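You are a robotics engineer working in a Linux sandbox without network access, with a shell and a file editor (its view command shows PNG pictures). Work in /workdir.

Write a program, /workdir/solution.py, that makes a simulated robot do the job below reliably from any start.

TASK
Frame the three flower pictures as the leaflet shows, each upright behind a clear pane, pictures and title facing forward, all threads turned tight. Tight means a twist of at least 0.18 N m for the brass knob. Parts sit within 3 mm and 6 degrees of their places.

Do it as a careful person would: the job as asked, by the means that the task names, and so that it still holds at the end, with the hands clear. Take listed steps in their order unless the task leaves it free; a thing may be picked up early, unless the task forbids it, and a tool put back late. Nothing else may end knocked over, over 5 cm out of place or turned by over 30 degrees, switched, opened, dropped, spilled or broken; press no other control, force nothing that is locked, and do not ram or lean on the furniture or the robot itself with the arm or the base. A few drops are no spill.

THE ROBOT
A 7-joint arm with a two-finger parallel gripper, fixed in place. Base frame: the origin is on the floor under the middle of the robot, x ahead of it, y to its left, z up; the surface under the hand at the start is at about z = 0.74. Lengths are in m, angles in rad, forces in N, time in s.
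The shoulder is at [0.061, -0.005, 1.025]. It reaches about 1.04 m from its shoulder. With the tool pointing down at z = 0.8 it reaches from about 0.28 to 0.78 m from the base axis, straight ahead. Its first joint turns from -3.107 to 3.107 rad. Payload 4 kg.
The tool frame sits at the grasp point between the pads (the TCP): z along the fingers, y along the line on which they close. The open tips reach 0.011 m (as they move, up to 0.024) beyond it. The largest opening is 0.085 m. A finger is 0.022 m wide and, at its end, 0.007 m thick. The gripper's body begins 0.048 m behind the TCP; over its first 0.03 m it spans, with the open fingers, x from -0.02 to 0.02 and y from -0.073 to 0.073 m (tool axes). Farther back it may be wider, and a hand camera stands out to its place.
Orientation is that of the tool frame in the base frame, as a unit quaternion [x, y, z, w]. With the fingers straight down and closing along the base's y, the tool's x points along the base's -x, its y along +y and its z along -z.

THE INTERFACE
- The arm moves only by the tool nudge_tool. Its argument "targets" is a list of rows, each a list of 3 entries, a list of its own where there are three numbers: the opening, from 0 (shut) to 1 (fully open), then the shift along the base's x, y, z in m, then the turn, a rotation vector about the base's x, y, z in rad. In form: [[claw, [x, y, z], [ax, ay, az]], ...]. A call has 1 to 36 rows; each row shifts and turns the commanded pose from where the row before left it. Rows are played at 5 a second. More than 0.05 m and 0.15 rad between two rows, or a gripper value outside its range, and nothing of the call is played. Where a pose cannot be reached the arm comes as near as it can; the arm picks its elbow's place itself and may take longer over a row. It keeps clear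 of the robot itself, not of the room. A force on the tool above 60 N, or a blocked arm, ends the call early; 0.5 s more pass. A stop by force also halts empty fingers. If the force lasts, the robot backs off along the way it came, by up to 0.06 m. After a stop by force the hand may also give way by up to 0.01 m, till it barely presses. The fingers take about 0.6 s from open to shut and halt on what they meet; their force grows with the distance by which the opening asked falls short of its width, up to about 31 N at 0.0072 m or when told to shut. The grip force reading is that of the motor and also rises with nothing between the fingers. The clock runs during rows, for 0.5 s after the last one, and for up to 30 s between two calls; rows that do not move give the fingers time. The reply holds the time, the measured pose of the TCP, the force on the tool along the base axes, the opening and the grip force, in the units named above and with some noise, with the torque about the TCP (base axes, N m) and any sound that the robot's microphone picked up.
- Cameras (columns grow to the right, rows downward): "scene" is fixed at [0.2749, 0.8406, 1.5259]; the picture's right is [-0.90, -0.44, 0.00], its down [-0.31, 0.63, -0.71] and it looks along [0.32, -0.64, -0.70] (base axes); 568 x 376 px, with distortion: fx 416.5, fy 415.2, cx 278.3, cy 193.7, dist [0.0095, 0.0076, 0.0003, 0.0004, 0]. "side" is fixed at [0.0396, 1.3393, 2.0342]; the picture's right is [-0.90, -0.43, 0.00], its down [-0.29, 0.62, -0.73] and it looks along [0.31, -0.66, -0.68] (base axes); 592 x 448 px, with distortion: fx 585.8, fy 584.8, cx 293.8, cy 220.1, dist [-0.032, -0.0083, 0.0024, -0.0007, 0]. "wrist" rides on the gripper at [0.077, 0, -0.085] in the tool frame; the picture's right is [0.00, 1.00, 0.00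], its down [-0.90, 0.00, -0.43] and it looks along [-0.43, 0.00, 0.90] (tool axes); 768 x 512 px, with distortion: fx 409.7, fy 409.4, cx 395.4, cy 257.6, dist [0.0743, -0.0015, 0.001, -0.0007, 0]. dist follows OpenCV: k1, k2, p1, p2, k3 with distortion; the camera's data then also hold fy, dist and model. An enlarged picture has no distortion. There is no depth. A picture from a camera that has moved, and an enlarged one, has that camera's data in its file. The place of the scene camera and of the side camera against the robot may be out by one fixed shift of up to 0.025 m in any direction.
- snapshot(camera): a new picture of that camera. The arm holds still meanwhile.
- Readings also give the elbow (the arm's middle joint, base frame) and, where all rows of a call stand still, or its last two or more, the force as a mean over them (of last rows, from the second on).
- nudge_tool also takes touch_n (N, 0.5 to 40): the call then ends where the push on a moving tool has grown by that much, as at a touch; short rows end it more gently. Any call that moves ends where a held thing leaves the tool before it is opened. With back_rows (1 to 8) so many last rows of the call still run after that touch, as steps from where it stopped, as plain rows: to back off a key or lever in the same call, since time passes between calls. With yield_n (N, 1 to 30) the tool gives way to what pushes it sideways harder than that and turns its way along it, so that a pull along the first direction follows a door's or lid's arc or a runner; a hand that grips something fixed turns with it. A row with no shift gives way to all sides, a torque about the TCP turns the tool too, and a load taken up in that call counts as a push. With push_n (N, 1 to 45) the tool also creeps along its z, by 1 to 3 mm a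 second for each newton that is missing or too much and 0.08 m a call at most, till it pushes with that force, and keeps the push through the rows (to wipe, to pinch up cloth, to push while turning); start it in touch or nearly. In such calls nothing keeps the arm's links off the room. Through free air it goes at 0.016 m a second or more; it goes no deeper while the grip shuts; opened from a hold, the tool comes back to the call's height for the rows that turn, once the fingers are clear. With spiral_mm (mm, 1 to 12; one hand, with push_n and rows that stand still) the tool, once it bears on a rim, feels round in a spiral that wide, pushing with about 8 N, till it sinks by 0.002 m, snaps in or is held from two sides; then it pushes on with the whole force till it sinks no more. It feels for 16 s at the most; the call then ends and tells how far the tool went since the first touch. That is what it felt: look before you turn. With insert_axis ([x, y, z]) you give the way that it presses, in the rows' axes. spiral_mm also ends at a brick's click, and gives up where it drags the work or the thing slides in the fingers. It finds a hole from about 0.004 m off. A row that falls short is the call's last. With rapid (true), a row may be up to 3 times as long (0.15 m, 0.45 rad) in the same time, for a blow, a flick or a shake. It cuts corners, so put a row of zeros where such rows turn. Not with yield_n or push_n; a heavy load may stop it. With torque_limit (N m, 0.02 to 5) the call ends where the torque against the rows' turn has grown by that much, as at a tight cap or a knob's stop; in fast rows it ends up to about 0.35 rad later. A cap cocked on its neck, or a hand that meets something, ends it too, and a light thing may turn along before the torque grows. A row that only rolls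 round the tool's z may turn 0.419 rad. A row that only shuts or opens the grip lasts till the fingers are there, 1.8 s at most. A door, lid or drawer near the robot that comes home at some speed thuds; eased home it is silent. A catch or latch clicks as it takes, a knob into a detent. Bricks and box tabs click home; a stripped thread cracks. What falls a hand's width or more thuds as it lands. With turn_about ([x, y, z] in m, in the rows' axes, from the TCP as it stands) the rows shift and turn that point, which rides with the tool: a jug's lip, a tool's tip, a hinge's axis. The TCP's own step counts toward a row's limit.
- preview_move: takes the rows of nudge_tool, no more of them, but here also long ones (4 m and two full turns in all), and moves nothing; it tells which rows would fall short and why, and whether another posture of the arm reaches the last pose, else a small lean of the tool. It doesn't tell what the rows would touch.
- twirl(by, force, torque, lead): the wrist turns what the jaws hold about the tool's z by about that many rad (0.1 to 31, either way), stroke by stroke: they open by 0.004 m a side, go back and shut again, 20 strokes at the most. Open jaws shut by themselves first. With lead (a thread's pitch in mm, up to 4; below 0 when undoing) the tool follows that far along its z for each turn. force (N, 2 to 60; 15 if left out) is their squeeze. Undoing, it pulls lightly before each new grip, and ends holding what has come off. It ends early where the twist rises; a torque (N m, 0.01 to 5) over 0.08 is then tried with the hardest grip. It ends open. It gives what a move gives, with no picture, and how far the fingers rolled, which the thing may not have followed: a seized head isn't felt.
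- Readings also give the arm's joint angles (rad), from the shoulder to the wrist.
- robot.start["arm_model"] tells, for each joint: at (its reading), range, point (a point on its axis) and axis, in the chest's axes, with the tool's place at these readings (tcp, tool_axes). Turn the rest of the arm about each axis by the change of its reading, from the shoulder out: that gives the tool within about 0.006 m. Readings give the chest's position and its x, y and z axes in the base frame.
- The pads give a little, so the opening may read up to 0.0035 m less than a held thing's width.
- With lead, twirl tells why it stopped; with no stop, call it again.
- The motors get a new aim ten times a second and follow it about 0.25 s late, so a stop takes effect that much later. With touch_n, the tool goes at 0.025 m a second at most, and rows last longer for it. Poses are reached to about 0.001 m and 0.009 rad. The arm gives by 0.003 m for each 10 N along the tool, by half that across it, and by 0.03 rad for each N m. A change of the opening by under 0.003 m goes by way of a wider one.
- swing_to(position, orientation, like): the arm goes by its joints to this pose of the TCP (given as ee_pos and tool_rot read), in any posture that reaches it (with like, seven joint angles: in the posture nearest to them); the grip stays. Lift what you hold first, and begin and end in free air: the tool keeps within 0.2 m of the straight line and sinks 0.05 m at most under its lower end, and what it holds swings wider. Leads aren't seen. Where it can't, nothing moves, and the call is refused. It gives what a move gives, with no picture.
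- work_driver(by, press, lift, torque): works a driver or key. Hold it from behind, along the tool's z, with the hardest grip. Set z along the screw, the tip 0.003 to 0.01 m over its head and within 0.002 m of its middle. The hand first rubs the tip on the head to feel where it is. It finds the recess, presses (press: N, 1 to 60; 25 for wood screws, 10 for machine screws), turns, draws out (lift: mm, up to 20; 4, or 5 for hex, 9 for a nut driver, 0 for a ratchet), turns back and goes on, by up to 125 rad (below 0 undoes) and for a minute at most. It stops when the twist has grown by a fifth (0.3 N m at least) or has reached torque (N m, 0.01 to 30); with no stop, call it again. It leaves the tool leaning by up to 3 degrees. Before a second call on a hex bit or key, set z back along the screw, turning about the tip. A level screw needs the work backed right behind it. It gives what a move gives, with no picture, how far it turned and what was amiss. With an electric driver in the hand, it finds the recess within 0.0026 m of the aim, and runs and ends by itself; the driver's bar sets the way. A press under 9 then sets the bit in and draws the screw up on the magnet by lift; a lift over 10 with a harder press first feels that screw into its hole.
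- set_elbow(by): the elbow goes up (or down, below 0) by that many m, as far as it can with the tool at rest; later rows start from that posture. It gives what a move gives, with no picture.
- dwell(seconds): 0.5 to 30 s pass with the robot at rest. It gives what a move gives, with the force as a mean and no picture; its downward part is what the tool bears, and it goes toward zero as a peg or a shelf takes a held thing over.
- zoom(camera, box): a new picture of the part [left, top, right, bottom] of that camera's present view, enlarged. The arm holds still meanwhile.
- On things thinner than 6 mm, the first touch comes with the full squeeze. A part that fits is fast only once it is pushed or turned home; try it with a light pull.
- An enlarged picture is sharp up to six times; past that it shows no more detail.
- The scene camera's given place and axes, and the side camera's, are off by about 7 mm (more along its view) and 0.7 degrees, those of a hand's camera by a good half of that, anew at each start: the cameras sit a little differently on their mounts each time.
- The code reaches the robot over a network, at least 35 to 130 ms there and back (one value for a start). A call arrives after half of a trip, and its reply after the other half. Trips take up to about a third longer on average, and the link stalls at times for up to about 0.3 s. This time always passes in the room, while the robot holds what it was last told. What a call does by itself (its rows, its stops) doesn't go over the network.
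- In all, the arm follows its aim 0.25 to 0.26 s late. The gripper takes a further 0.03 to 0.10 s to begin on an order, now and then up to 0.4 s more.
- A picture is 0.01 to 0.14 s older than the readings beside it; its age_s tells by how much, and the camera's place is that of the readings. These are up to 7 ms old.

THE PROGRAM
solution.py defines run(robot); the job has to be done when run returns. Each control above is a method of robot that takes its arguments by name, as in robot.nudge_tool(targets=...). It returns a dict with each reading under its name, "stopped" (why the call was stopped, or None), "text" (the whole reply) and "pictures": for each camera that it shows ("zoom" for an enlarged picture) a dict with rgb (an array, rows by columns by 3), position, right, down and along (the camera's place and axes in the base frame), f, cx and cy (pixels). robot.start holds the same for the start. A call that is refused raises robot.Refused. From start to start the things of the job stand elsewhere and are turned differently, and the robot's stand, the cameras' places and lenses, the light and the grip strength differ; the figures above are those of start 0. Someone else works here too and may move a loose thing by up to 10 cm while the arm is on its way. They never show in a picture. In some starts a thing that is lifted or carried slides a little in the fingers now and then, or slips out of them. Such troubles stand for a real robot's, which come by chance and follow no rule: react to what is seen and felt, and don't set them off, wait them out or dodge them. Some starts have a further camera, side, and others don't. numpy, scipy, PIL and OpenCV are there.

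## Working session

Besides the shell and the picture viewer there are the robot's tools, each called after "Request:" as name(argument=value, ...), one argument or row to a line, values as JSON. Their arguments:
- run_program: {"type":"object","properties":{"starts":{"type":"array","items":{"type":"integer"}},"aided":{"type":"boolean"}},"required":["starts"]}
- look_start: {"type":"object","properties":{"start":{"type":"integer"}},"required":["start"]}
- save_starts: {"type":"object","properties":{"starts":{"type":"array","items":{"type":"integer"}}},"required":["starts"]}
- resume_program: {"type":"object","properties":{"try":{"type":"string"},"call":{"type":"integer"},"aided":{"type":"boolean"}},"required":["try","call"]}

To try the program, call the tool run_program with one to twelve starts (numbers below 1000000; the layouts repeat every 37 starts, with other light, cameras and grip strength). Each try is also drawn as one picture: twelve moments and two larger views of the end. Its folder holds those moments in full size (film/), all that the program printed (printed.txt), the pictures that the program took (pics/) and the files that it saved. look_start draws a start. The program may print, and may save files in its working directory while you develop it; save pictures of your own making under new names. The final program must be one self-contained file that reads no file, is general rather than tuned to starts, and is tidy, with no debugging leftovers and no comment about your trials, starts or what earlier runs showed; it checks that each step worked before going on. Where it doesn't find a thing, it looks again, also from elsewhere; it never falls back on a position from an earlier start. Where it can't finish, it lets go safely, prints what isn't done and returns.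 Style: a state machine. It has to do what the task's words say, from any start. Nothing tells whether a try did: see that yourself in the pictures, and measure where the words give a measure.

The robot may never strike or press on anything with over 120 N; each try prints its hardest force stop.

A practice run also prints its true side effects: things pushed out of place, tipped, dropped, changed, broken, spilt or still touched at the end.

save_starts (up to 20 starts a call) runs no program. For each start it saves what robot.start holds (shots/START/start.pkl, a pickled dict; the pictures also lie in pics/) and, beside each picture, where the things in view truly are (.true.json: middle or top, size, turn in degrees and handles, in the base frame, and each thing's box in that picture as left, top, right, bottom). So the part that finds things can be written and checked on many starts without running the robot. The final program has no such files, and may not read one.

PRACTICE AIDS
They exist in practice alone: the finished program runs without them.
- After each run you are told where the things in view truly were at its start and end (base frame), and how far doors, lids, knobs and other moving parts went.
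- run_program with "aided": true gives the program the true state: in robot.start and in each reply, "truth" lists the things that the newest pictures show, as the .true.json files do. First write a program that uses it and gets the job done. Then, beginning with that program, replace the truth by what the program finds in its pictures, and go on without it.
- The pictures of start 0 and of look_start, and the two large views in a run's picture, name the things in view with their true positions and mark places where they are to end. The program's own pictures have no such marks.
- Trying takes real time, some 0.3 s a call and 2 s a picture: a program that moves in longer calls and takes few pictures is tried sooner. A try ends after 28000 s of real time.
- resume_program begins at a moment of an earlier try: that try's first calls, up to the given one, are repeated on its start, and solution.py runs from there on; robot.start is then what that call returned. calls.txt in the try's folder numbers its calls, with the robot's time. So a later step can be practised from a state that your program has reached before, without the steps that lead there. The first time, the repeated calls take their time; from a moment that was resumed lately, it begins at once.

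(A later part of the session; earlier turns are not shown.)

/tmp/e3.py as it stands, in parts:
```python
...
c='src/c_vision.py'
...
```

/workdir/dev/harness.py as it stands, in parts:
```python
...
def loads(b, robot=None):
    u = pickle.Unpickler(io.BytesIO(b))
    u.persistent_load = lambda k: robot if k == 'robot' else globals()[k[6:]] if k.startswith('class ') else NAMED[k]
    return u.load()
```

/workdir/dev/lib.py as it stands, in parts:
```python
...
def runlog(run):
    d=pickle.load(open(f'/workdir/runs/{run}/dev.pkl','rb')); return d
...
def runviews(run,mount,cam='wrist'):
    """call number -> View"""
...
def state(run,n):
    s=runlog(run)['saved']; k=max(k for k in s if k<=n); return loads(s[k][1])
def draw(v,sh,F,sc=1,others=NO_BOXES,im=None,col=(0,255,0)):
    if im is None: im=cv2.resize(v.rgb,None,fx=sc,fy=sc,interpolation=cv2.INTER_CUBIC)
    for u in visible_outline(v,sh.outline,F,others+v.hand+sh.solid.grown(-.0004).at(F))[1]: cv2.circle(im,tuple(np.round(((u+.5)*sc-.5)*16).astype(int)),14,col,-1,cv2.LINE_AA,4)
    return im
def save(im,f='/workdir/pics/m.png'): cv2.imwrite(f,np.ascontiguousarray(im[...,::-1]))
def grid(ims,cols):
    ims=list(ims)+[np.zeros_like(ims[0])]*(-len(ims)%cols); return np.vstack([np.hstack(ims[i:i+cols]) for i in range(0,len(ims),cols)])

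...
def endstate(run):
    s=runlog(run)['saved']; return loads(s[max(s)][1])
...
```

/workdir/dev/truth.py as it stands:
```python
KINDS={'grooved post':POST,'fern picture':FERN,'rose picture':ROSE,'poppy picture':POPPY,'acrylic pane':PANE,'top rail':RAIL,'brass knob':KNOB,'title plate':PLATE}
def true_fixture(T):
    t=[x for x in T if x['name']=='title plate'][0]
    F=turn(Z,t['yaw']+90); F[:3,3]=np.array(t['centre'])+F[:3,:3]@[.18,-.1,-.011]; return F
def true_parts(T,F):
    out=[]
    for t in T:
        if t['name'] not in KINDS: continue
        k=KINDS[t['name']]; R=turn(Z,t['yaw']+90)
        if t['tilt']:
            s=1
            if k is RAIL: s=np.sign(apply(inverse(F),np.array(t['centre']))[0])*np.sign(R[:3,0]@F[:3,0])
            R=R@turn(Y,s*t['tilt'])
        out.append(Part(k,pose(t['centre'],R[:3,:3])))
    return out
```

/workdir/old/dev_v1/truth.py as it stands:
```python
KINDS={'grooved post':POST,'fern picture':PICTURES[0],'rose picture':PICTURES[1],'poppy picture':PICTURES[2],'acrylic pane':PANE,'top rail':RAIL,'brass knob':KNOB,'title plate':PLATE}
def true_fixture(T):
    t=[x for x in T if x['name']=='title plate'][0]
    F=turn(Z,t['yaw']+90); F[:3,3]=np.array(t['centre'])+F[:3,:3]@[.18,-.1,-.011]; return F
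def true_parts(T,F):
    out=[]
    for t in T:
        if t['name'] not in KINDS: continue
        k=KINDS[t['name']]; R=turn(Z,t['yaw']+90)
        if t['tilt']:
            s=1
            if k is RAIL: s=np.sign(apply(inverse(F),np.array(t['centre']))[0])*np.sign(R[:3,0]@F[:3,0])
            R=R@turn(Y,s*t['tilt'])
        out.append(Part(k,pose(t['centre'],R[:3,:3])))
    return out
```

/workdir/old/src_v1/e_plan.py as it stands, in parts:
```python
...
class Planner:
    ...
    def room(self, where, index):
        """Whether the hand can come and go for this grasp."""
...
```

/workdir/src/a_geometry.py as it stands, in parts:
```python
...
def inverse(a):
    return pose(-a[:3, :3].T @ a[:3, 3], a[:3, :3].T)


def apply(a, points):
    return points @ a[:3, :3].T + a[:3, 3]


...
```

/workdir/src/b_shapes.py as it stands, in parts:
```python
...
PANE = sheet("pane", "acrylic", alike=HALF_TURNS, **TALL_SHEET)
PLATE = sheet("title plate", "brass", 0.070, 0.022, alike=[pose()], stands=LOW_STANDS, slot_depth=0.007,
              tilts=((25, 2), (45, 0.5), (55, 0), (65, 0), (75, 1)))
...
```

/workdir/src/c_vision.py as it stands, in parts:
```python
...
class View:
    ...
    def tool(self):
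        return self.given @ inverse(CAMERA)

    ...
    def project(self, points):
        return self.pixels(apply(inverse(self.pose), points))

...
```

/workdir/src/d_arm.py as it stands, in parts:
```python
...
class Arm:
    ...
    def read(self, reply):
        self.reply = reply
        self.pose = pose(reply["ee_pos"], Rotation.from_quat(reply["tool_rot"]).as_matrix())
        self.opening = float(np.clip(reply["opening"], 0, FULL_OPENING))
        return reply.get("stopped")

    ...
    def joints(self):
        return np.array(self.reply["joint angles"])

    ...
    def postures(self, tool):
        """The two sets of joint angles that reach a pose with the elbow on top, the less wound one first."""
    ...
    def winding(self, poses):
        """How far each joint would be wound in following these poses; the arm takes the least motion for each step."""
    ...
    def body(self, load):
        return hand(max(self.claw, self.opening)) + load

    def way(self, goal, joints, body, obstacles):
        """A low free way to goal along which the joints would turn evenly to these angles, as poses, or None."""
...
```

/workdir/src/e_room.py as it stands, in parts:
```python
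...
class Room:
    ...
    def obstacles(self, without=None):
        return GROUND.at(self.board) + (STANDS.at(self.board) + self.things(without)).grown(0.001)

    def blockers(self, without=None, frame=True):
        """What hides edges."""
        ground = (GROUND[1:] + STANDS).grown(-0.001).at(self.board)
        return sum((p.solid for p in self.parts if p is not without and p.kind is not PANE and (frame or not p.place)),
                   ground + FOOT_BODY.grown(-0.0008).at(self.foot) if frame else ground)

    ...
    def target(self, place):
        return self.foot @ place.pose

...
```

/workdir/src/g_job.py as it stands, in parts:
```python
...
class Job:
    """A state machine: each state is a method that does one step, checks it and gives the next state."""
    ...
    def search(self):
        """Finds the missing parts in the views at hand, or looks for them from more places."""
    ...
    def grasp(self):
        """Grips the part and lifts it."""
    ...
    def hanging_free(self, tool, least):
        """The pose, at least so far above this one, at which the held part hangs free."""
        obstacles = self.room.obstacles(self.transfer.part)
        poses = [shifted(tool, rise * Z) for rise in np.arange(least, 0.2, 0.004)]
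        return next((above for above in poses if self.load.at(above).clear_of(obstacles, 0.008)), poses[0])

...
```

View /workdir/runs/021_start1/film.png

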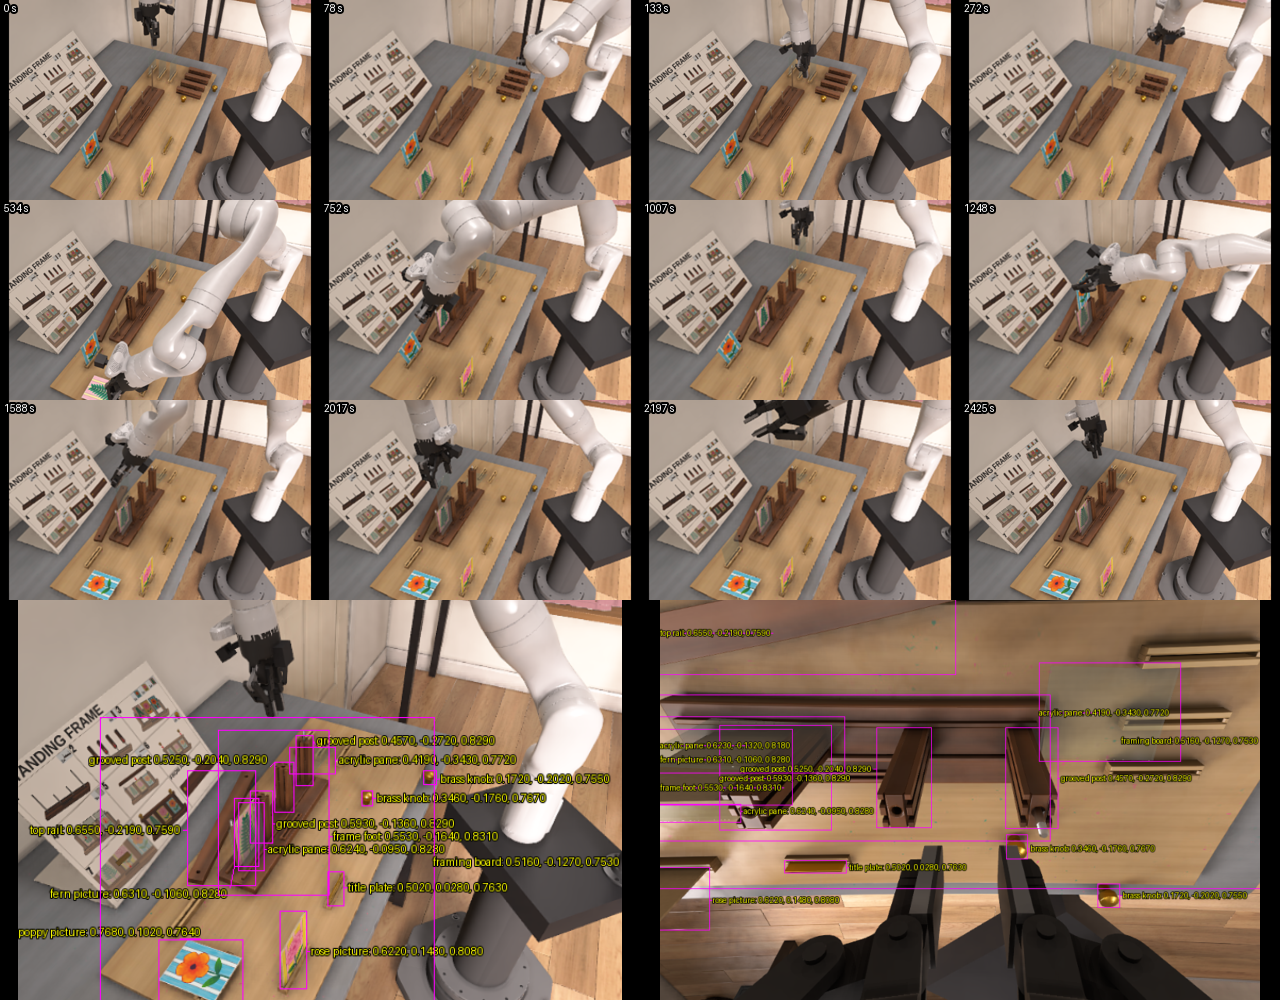

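```bash
cd /workdir && cat > t48.py <<'E'
exec(open('dev/lib.py').read())
# laden rises in all logged runs
import glob
for f in sorted(glob.glob('runs/0[12][189]_*/dev.pkl')):
    run=f.split('/')[1]
    if run[:3] not in ('019','021'): continue
    d=runlog(run); ks=sorted(d['saved']); n=0; hi=[]
    for k,k2 in zip(ks,ks[1:]):
        if d['saved'][k][0]!='carry': continue
        n+=1; calls=[c for c in d['log'] if k<c[0]<=k2]
        top=max([c[3]['ee_pos'][2] for c in calls if 'ee_pos' in c[3]],default=0)
        if any(c[1]=='swing_to' for c in calls) or top>1.1:
            S=loads(d['saved'][k][1]); arm,t,room=S['arm'],S['transfer'],S['room']
            job=Job.__new__(Job); job.__dict__.update(S); tool=t.target@inverse(job.held); goal=job.hanging_free(tool,t.entry+.02)
            print(run,k,t.part.kind.name,'tilt',t.grasp.tilt,'joints',arm.joints.round(2),'previews',sum(c[1]=='preview_move' for c in calls))
            for j in arm.postures(goal):
                w=arm.way(goal,j,arm.body(job.load),room.obstacles(t.part))
                print('     goal',j.round(2),None if w is None else arm.winding([*w,tool]).round(2))
    print(run,'carries',n)
E
python t48.py
```

```text
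019_start0 43 post tilt 75 joints [ 0.4   0.8   0.45  1.57 -0.37  1.12  0.17] previews 1
     goal [ 0.97  0.85  0.    1.63 -1.23 -1.    0.64] [1.66 1.59 1.38 1.68 1.07 1.15 0.55]
     goal [ 0.97  0.85  0.    1.63  1.91  1.   -2.51] [1.65 1.68 1.35 1.8  0.36 1.11 1.44]
019_start0 carries 15
019_start1 56 post tilt 75 joints [-0.58  0.62  0.2   1.91 -0.15  0.89  0.09] previews 1
     goal [ 0.39  0.63  0.    1.98 -1.36 -1.15  0.54] [1.24 1.56 1.53 2.04 0.23 0.98 1.46]
     goal [ 0.39  0.63  0.    1.98  1.78  1.15 -2.6 ] [1.19 1.64 1.46 2.12 0.74 0.88 2.12]
019_start1 186 post tilt 90 joints [-0.69  0.54  0.43  2.07 -0.39  0.6   0.64] previews 1
     goal [-2.05  1.23  0.    2.28  1.77 -1.49  0.36] [2.43 1.29 0.66 2.42 1.47 1.11 3.47]
     goal [-2.05  1.23  0.    2.28 -1.37  1.49 -2.78] [1.47 1.51 0.84 2.3  1.46 2.33 2.62]
019_start1 carries 12
019_start10 49 post tilt 75 joints [-0.08  0.71  0.35  1.73 -0.16  0.98  0.49] previews 1
     goal [ 1.1   0.65  0.    1.96 -1.29 -1.11  0.53] [1.93 1.59 1.51 2.02 0.36 1.14 1.56]
     goal [ 1.1   0.65  0.    1.96  1.85  1.11 -2.61] [1.9  1.65 1.46 1.98 0.64 1.1  1.93]
019_start10 139 post tilt 80 joints [ 0.32  0.71  0.61  1.83 -0.44  0.92  0.51] previews 1
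     goal [ 0.98  0.77  0.    2.26 -1.   -1.34  0.1 ] [1.82 1.44 1.44 2.32 0.63 1.08 0.99]
     goal [ 0.98  0.77  0.    2.26  2.14  1.34 -3.04] [1.83 1.59 1.52 2.33 0.43 1.   1.3 ]
019_start10 164 post tilt 90 joints [ 0.26  0.65  0.71  1.99 -0.63  0.73  0.84] previews 1
     goal [-1.17  1.22  0.    2.23  1.69 -1.54  0.3 ] [1.74 1.35 1.03 2.38 1.55 0.92 3.4 ]
     goal [-1.17  1.22  0.    2.23 -1.46  1.54 -2.84] [0.61 1.48 0.96 2.26 1.6  2.36 2.78]
019_start10 186 post tilt 90 joints [ 0.09  0.56 -0.11  1.99  0.1   0.59 -0.09] previews 2
     goal [ 1.15  1.21  0.    2.17 -1.93 -1.49 -0.22] [2.08 1.96 1.4  2.36 0.38 0.66 1.69]
     goal [1.15 1.21 0.   2.17 1.22 1.49 2.92] [0.69 1.4  0.61 2.18 1.36 2.1  2.73]
019_start10 carries 19
019_start19 67 post tilt 80 joints [ 0.04  0.66 -0.15  1.79  0.09  0.87 -0.24] previews 1
     goal [ 1.11  0.81  0.    1.97 -1.2  -1.25  0.33] [1.92 1.61 1.49 2.03 0.33 0.95 1.35]
     goal [ 1.11  0.81  0.    1.97  1.94  1.25 -2.81] [1.36 1.07 0.38 2.08 1.99 1.11 3.15]
019_start19 92 post tilt 80 joints [ 0.11  0.64  0.13  1.82 -0.1   0.86  0.08] previews 1
     goal [ 0.99  0.76  0.    2.25 -1.01 -1.33  0.11] [1.86 1.52 1.43 2.33 0.49 0.91 1.16]
     goal [ 0.99  0.76  0.    2.25  2.13  1.33 -3.03] [1.88 1.97 1.75 2.26 1.34 1.12 2.4 ]
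019_start19 carries 30
019_start3 43 post tilt 75 joints [ 0.36  0.91  0.47  1.32 -0.38  1.27  0.16] previews 1
     goal [ 0.97  0.75  0.    1.6  -1.33 -0.96  0.8 ] [1.67 1.47 1.44 1.7  0.74 1.32 0.76]
     goal [ 0.97  0.75  0.    1.6   1.82  0.96 -2.34] [1.63 1.52 1.36 1.71 0.33 1.24 1.27]
019_start3 carries 16
019_start4 84 post tilt 80 joints [ 0.03  0.74 -0.16  1.62  0.1   0.96 -0.22] previews 1
     goal [ 1.01  0.84  0.    1.89 -1.11 -1.2   0.37] [1.79 1.58 1.43 1.95 0.48 1.04 1.15]
     goal [ 1.01  0.84  0.    1.89  2.03  1.2  -2.77] [1.33 1.1  0.52 2.   2.07 1.   3.16]
019_start4 335 top rail tilt 55 joints [-0.31  1.29 -1.06  1.9   1.18  0.05  0.27] previews 1
     goal [-0.02  0.8   0.    1.4  -1.05  1.24  2.12] None
     goal [-0.02  0.8   0.    1.4   2.1  -1.24 -1.02] [0.67 1.19 1.02 2.17 2.49 1.01 1.25]
019_start4 carries 12
019_start6 55 post tilt 75 joints [-0.    0.69  0.31  1.78 -0.15  0.96  0.38] previews 1
     goal [ 1.15  0.71  0.    1.8  -1.38 -1.11  0.65] [1.92 1.58 1.46 1.86 0.32 1.13 1.6 ]
     goal [ 1.15  0.71  0.    1.8   1.76  1.11 -2.5 ] [1.9  1.61 1.39 1.97 0.63 0.95 1.99]
019_start6 carries 7
019_start7 97 post tilt 75 joints [ 0.15  0.71 -0.16  1.7   0.04  0.99 -0.31] previews 1
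     goal [ 1.    0.92  0.    1.87 -1.11 -1.14  0.32] [1.72 1.55 1.25 1.91 0.7  1.02 0.9 ]
     goal [ 1.    0.92  0.    1.87  2.03  1.14 -2.82] [1.37 1.2  0.59 2.   2.07 1.01 3.23]
019_start7 150 post tilt 80 joints [ 0.48  0.84  0.78  1.65 -0.6   1.11  0.5 ] previews 1
     goal [ 1.39  1.02  0.    2.11 -1.39 -1.39  0.01] [2.24 1.71 1.31 2.25 1.43 1.13 0.5 ]
     goal [ 1.39  1.02  0.    2.11  1.75  1.39 -3.13] [2.23 1.72 1.51 2.13 0.59 1.33 1.26]
019_start7 carries 10
019_start8 41 post tilt 75 joints [ 0.28  0.79  0.77  1.79 -0.48  1.06  0.69] previews 1
     goal [ 1.15  0.71  0.    1.8  -1.38 -1.11  0.65] [1.93 1.59 1.57 1.84 0.81 1.19 0.87]
     goal [ 1.15  0.71  0.    1.8   1.76  1.11 -2.5 ] [1.9  1.61 1.53 1.81 0.64 1.21 1.04]
019_start8 carries 17
019_start9 85 post tilt 75 joints [-0.16  0.69  0.08  1.73  0.01  0.98  0.22] previews 1
     goal [ 0.93  0.89  0.    2.01 -1.   -1.18  0.2 ] [1.73 1.62 1.36 2.09 0.35 1.14 1.33]
     goal [ 0.93  0.89  0.    2.01  2.14  1.18 -2.94] [1.3  1.18 0.74 2.04 2.21 1.17 3.39]
019_start9 carries 19
021_start0 carries 15
021_start1 68 post tilt 75 joints [-1.    0.6   0.19  1.97 -0.01  0.83  0.39] previews 0
     goal [ 0.39  0.73  0.    2.   -1.32 -1.17  0.42] [1.23 1.77 1.52 2.05 1.15 1.05 2.53]
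     goal [ 0.39  0.73  0.    2.    1.83  1.17 -2.72] [0.99 1.29 0.91 2.01 1.85 1.01 3.35]
021_start1 907 pane tilt 10 joints [-0.26  0.81 -0.12  0.69 -0.01  1.79  2.52] previews 1
     goal [ 0.04  1.02  0.    0.68  0.14  1.32 -0.85] None
     goal [ 0.04  1.02  0.    0.68 -3.01 -1.32  2.29] [0.47 1.18 1.11 1.01 2.04 1.77 2.52]
021_start1 carries 25
021_start13 carries 14
021_start14 150 post tilt 90 joints [-0.08  0.62  0.01  1.84 -0.01  0.68  0.1 ] previews 1
     goal [-0.65  1.18  0.    1.92  0.91 -1.55 -0.03] [1.44 1.78 1.3  2.06 0.89 0.85 0.95]
     goal [-0.65  1.18  0.    1.92 -2.23  1.55  3.11] [0.94 1.28 0.58 1.96 2.17 1.39 3.37]
021_start14 198 fern picture tilt 60 joints [ 1.09  1.04 -0.25  1.22  1.5   1.13 -2.1 ] previews 1
     goal [ 0.84  0.49  0.    1.81 -1.55 -0.7   1.03] [1.08 1.01 0.96 1.97 2.09 1.2  2.64]
     goal [ 0.84  0.49  0.    1.81  1.59  0.7  -2.11] [1.08 1.02 0.25 1.93 2.04 1.13 2.64]
021_start14 carries 8
021_start2 carries 9
```

```bash
cd /workdir && awk '{n=substr($1,2)+0} n>=661 && n<=678' runs/021_start0/notes.txt | cut -c1-220; cat > t49.py <<'E'
exec(open('dev/lib.py').read())
run='021_start0'; S=endstate(run); V=runviews(run,S['arm'].mount); ims=[]
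S0=state(run,664); p=S0['transfer'].part
for k in [k for k in V if 650<=k<=678][-6:]:
    v=V[k]; held=k>670; w=v.tool@(state(run,670+3)['held']) if held else p.pose
    im=draw(v,PLATE,w,2); u=v.project(w[None,:3,3])[0]*2
    x0,y0=np.clip(u[0]-250,0,1536-500).astype(int),np.clip(u[1]-170,0,1024-340).astype(int); ims.append(im[y0:y0+340,x0:x0+500]); print(k,end=' ')
save(grid(ims,3))
E
python t49.py
```

```text
#661 t1693 == search real 3674
#661 t1693 fronts []
#661 t1693 fallen title plate [(0.89, array([-0.181,  0.098,  0.015]), array([-0.09, -0.11,  0.99])), (0.88, array([-0.178,  0.098,  0.016]), array([-0.16, -0.08, -0.98])), (0.77, array([-0.178,  0.099,  0.017]), array([
#661 t1693 front 0.9836317
#661 t1693 == choose real 3696
#661 t1693 plan  title plate [-0.181  0.098  0.015] to [-0.038  0.     0.031] tilt 45 cost 1.400 fall 0.000 0.016
#664 t1723 seen 0.717 [-0.4 -0.3 -0.0 | -0 -0 1]
#668 t1733 at grasp False [0.1 -0.7 -0.4 | -1 -0 0] [0.3, -0.3, -0.3]
#670 t1737 gripped 0.070 30.100 [0.0 -0.9 -0.6 | 1 -0 1] [0.6, -0.3, -1.0]
#671 t1740 == carry real 3730
#674 t1747 held 1 0.715 end [0.2 -0.0 0.6 | -0 6 0] 0.070
#676 t1750 held 2 0.565 end [0.5 0.0 0.8 | -0 1 0] 0.070
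#676 t1750 held? 1.000 [1.8 -0.0 6.0 | -0 -74 1]
#676 t1750 SETBACK in align the title plate has slid too far in the fingers
#677 t1750 == recover real 3749
#677 t1750 == park real 3749
#678 t1756 SETBACK in park there is no room for the title plate
654 658 661 664 674 676 
```

View /workdir/pics/m.png

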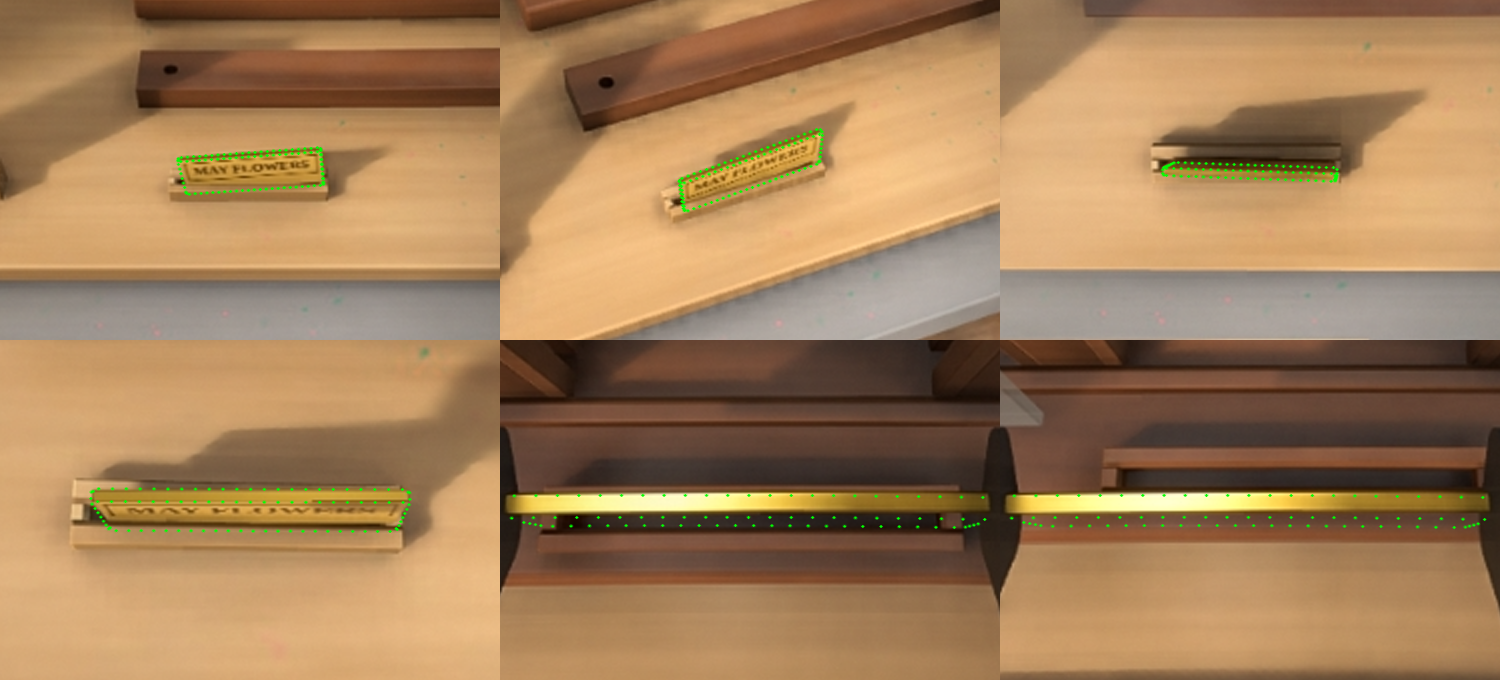

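```bash
cd /workdir && cat > t50.py <<'E'
import glob,re,collections
out=collections.defaultdict(list)
for f in sorted(glob.glob('runs/0[12]*/notes.txt')):
    run=f.split('/')[1]
    if run[:3] not in ('018','019','021'): continue
    for l in open(f):
        m=re.search(r' plan (?:EARLY)? *(\w+).* to \[\s*(\S+)\s+(\S+)\s+(\S+)\s*\] tilt (\S+)',l)
        if m: kind,tilt,z=m.group(1),m.group(5),float(m.group(4))
        m=re.search(r' put (\S+)',l)
        if m and (z>.06 or kind=='title'): out[kind if kind in('pane','post','top','knob','title') else 'pic'].append((float(m.group(1)),tilt,run[1:3]+'s'+run[9:]+l.split()[0]))
for k,v in out.items():
    v.sort(); print(k,len(v),'median',v[len(v)//2][0],v[:9 if k=='pane' else 4])
E
python t50.py; cat > t51.py <<'E'
exec(open('dev/lib.py').read())
ims=[]
for run,n in (('021_start1',482),('021_start0',576),('019_start0',0)):
    S=endstate(run); V=runviews(run,S['arm'].mount)
    if not n: n=[int(l.split()[0][1:]) for l in open(f'runs/{run}/notes.txt') if ' put ' in l][8]
    t=state(run,n-1)['transfer']; v=V[n]; w=t.target; print(t.part.kind.name,t.grasp.tilt)
    for im in (cv2.resize(v.rgb,None,fx=2,fy=2,interpolation=cv2.INTER_CUBIC),draw(v,PANE,w,2,state(run,n-1)['room'].blockers())):
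        u=v.project(apply(w,.03*Z)[None])[0]*2
        x0,y0=np.clip(u[0]-250,0,1536-500).astype(int),np.clip(u[1]-200,0,1024-400).astype(int); ims.append(im[y0:y0+400,x0:x0+500])
save(grid(ims[::2]+ims[1::2],3))
E
python t51.py
```

```text
post 84 median 0.771 [(0.462, '80', '19s4#120'), (0.473, '75', '19s8#80'), (0.482, '80', '19s3#109'), (0.489, '80', '19s0#108')]
top 11 median 0.814 [(0.638, '55', '18s2#136'), (0.661, '55', '19s10#440'), (0.759, '55', '18s5#166'), (0.761, '55', '19s9#348')]
knob 20 median 0.878 [(0.686, '0', '19s10#531'), (0.687, '0', '19s9#561'), (0.764, '20', '18s5#355'), (0.792, '-10', '19s8#559')]
pic 32 median 0.984 [(0.773, '25', '21s3#196'), (0.773, '25', '21s8#329'), (0.784, '60', '19s4#234'), (0.787, '30', '21s15#425')]
pane 33 median 0.907 [(0.013, '55', '21s13#506'), (0.159, '10', '21s1#920'), (0.171, '60', '21s1#618'), (0.216, '0', '21s1#482'), (0.4, '20', '21s13#637'), (0.525, '55', '21s0#576'), (0.552, '75', '21s1#776'), (0.625, '30', '21s1#708'), (0.704, '15', '21s1#846')]
title 6 median 0.749 [(0.499, '60', '19s0#546'), (0.567, '45', '19s9#657'), (0.601, '55', '19s8#579'), (0.749, '60', '19s3#545')]
pane 0
pane 55
pane 25
```

View /workdir/pics/m.png

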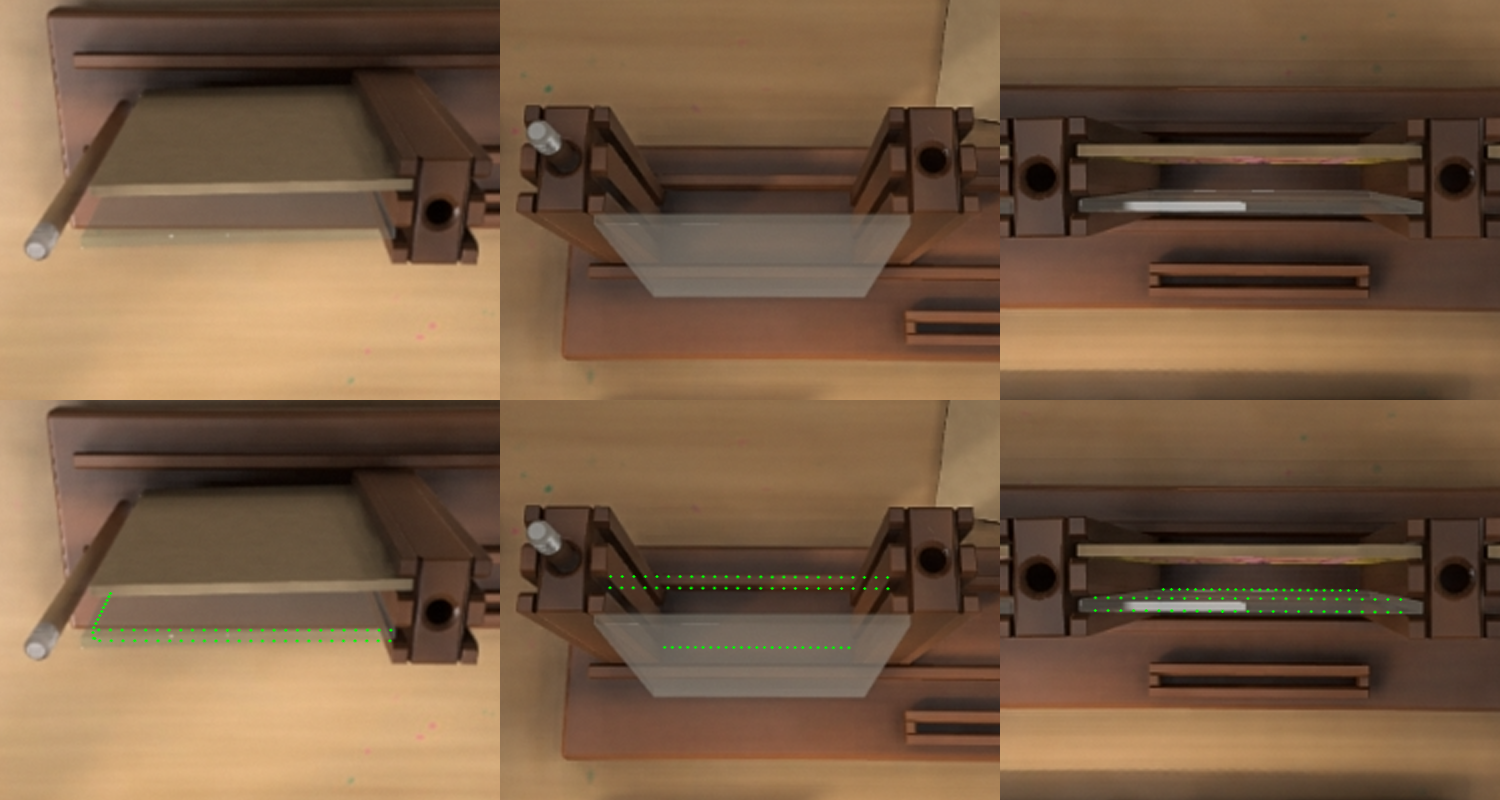

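```bash
cd /workdir && awk '{n=substr($1,2)+0} n>=551 && n<=576' runs/021_start0/notes.txt | cut -c1-200; cat > t52.py <<'E'
exec(open('dev/lib.py').read())
run='021_start0'; S=endstate(run); V=runviews(run,S['arm'].mount); ims=[]
for k in [k for k in V if 552<=k<=575][:3]:
    v=V[k]; s=state(run,k+(0 if k>560 else 1)); w=v.tool@s['held'] if k>560 else s['transfer'].part.pose
    im=draw(v,PANE,w,1); ims.append(im[60:460,130:640]); print(k,[(t['centre'],t['tilt']) for t in v.truth if 'pane' in t['name']],w[:3,3])
save(grid(ims,3))
E
python t52.py
```

```text
#551 t1385 == search real 3319
#551 t1385 standing pane [(0.0, 0), (0.0, 0), (0.21, 4)]
#551 t1385 fronts [(0.19, 'rose'), (0.09, 'fern'), (0.0, 'popp'), (0.0, 'fern'), (0.0, 'rose')]
#551 t1385 fallen pane [(0.89, array([ 0.083, -0.041,  0.002]), array([ 1.  ,  0.  , -0.01])), (0.45, array([ 0.069, -0.287, -0.   ]), array([-1.  ,  0.02,  0.  ])), (0.43, array([-0.016, -0.094,  0.0
#551 t1385 front 1.000
#551 t1385 == choose real 3332
#551 t1385 plan  pane [ 0.07  -0.29   0.056] to [-0.007  0.096  0.076] tilt 55 cost 1.420 fall 0.040 0.016
#554 t1411 other? 0.263 0.952 [1.1 0.1 -0.3 | -0 67 0]
#554 t1411 seen 0.952 [3.3 0.0 -0.2 | -0 68 -0]
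#558 t1422 at grasp False [-0.1 -0.4 -2.0 | 2 1 -2] [-2.8, -0.7, 3.3]
#560 t1426 gripped 0.081 30.300 [1.6 -0.7 -1.5 | 7 -0 -2] [-2.8, -0.1, 3.6]
#561 t1429 == carry real 3375
#564 t1434 held 1 0.432 end [-0.2 -0.1 2.1 | -0 6 -1] 0.081
#566 t1437 held 2 0.326 end [-0.2 0.0 1.5 | -0 4 -1] 0.081
#566 t1437 held? 0.813 [29.9 -0.0 14.9 | 0 -262 -3]
#569 t1448 over [  0.1   1.3 119. ] [-5. -3. -2.] [-0.5, -0.8, -0.2] [-0.01, -0.02, 0.02]
#570 t1449 over [  0.3   1.2 118. ] [-3. -3. -2.] [0.1, 0.1, 0.4] [-0.02, -0.01, 0.01]
#571 t1451 over [ -0.4  -0.5 116.4] [-5. -5. -2.] [0.0, -0.2, -0.1] [0.05, 0.0, 0.03]
#572 t1453 lower 0.106 False [ -0.3   0.8 105.4] [-3. -3. -2.] [0.5, 0.3, -0.4] [0.0, 0.01, 0.0]
#573 t1457 lower 0.044 False [-0.8 -2.  43.5] [-5. -5. -0.] [-0.9, 0.4, -0.6] [0.01, -0.04, -0.01]
#576 t1462 put 0.525 [0.3 0.0 0.7 | -0 1 6] foot 0.641 [-0.4 0.0 0.0 | 0 -0 -0] 0.000
#576 t1462 == choose real 3421
#576 t1462 plan  pane [-0.04  -0.29   0.056] to [-0.007 -0.096  0.076] tilt 25 cost 0.552 fall 0.044 0.016
554 [([0.625, -0.015, 0.808], 0), ([0.718, 0.004, 0.805], 21), ([0.738, -0.015, 0.808], 4)] [ 0.739 -0.015  0.807]
564 [([0.625, -0.015, 0.808], 0), ([0.761, -0.007, 0.761], 110), ([0.661, 0.368, 0.976], 2)] [0.659 0.369 0.975]
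566 [([0.625, -0.015, 0.808], 0), ([0.761, -0.007, 0.761], 110), ([0.652, 0.377, 0.983], 2)] [0.65  0.377 0.982]
```

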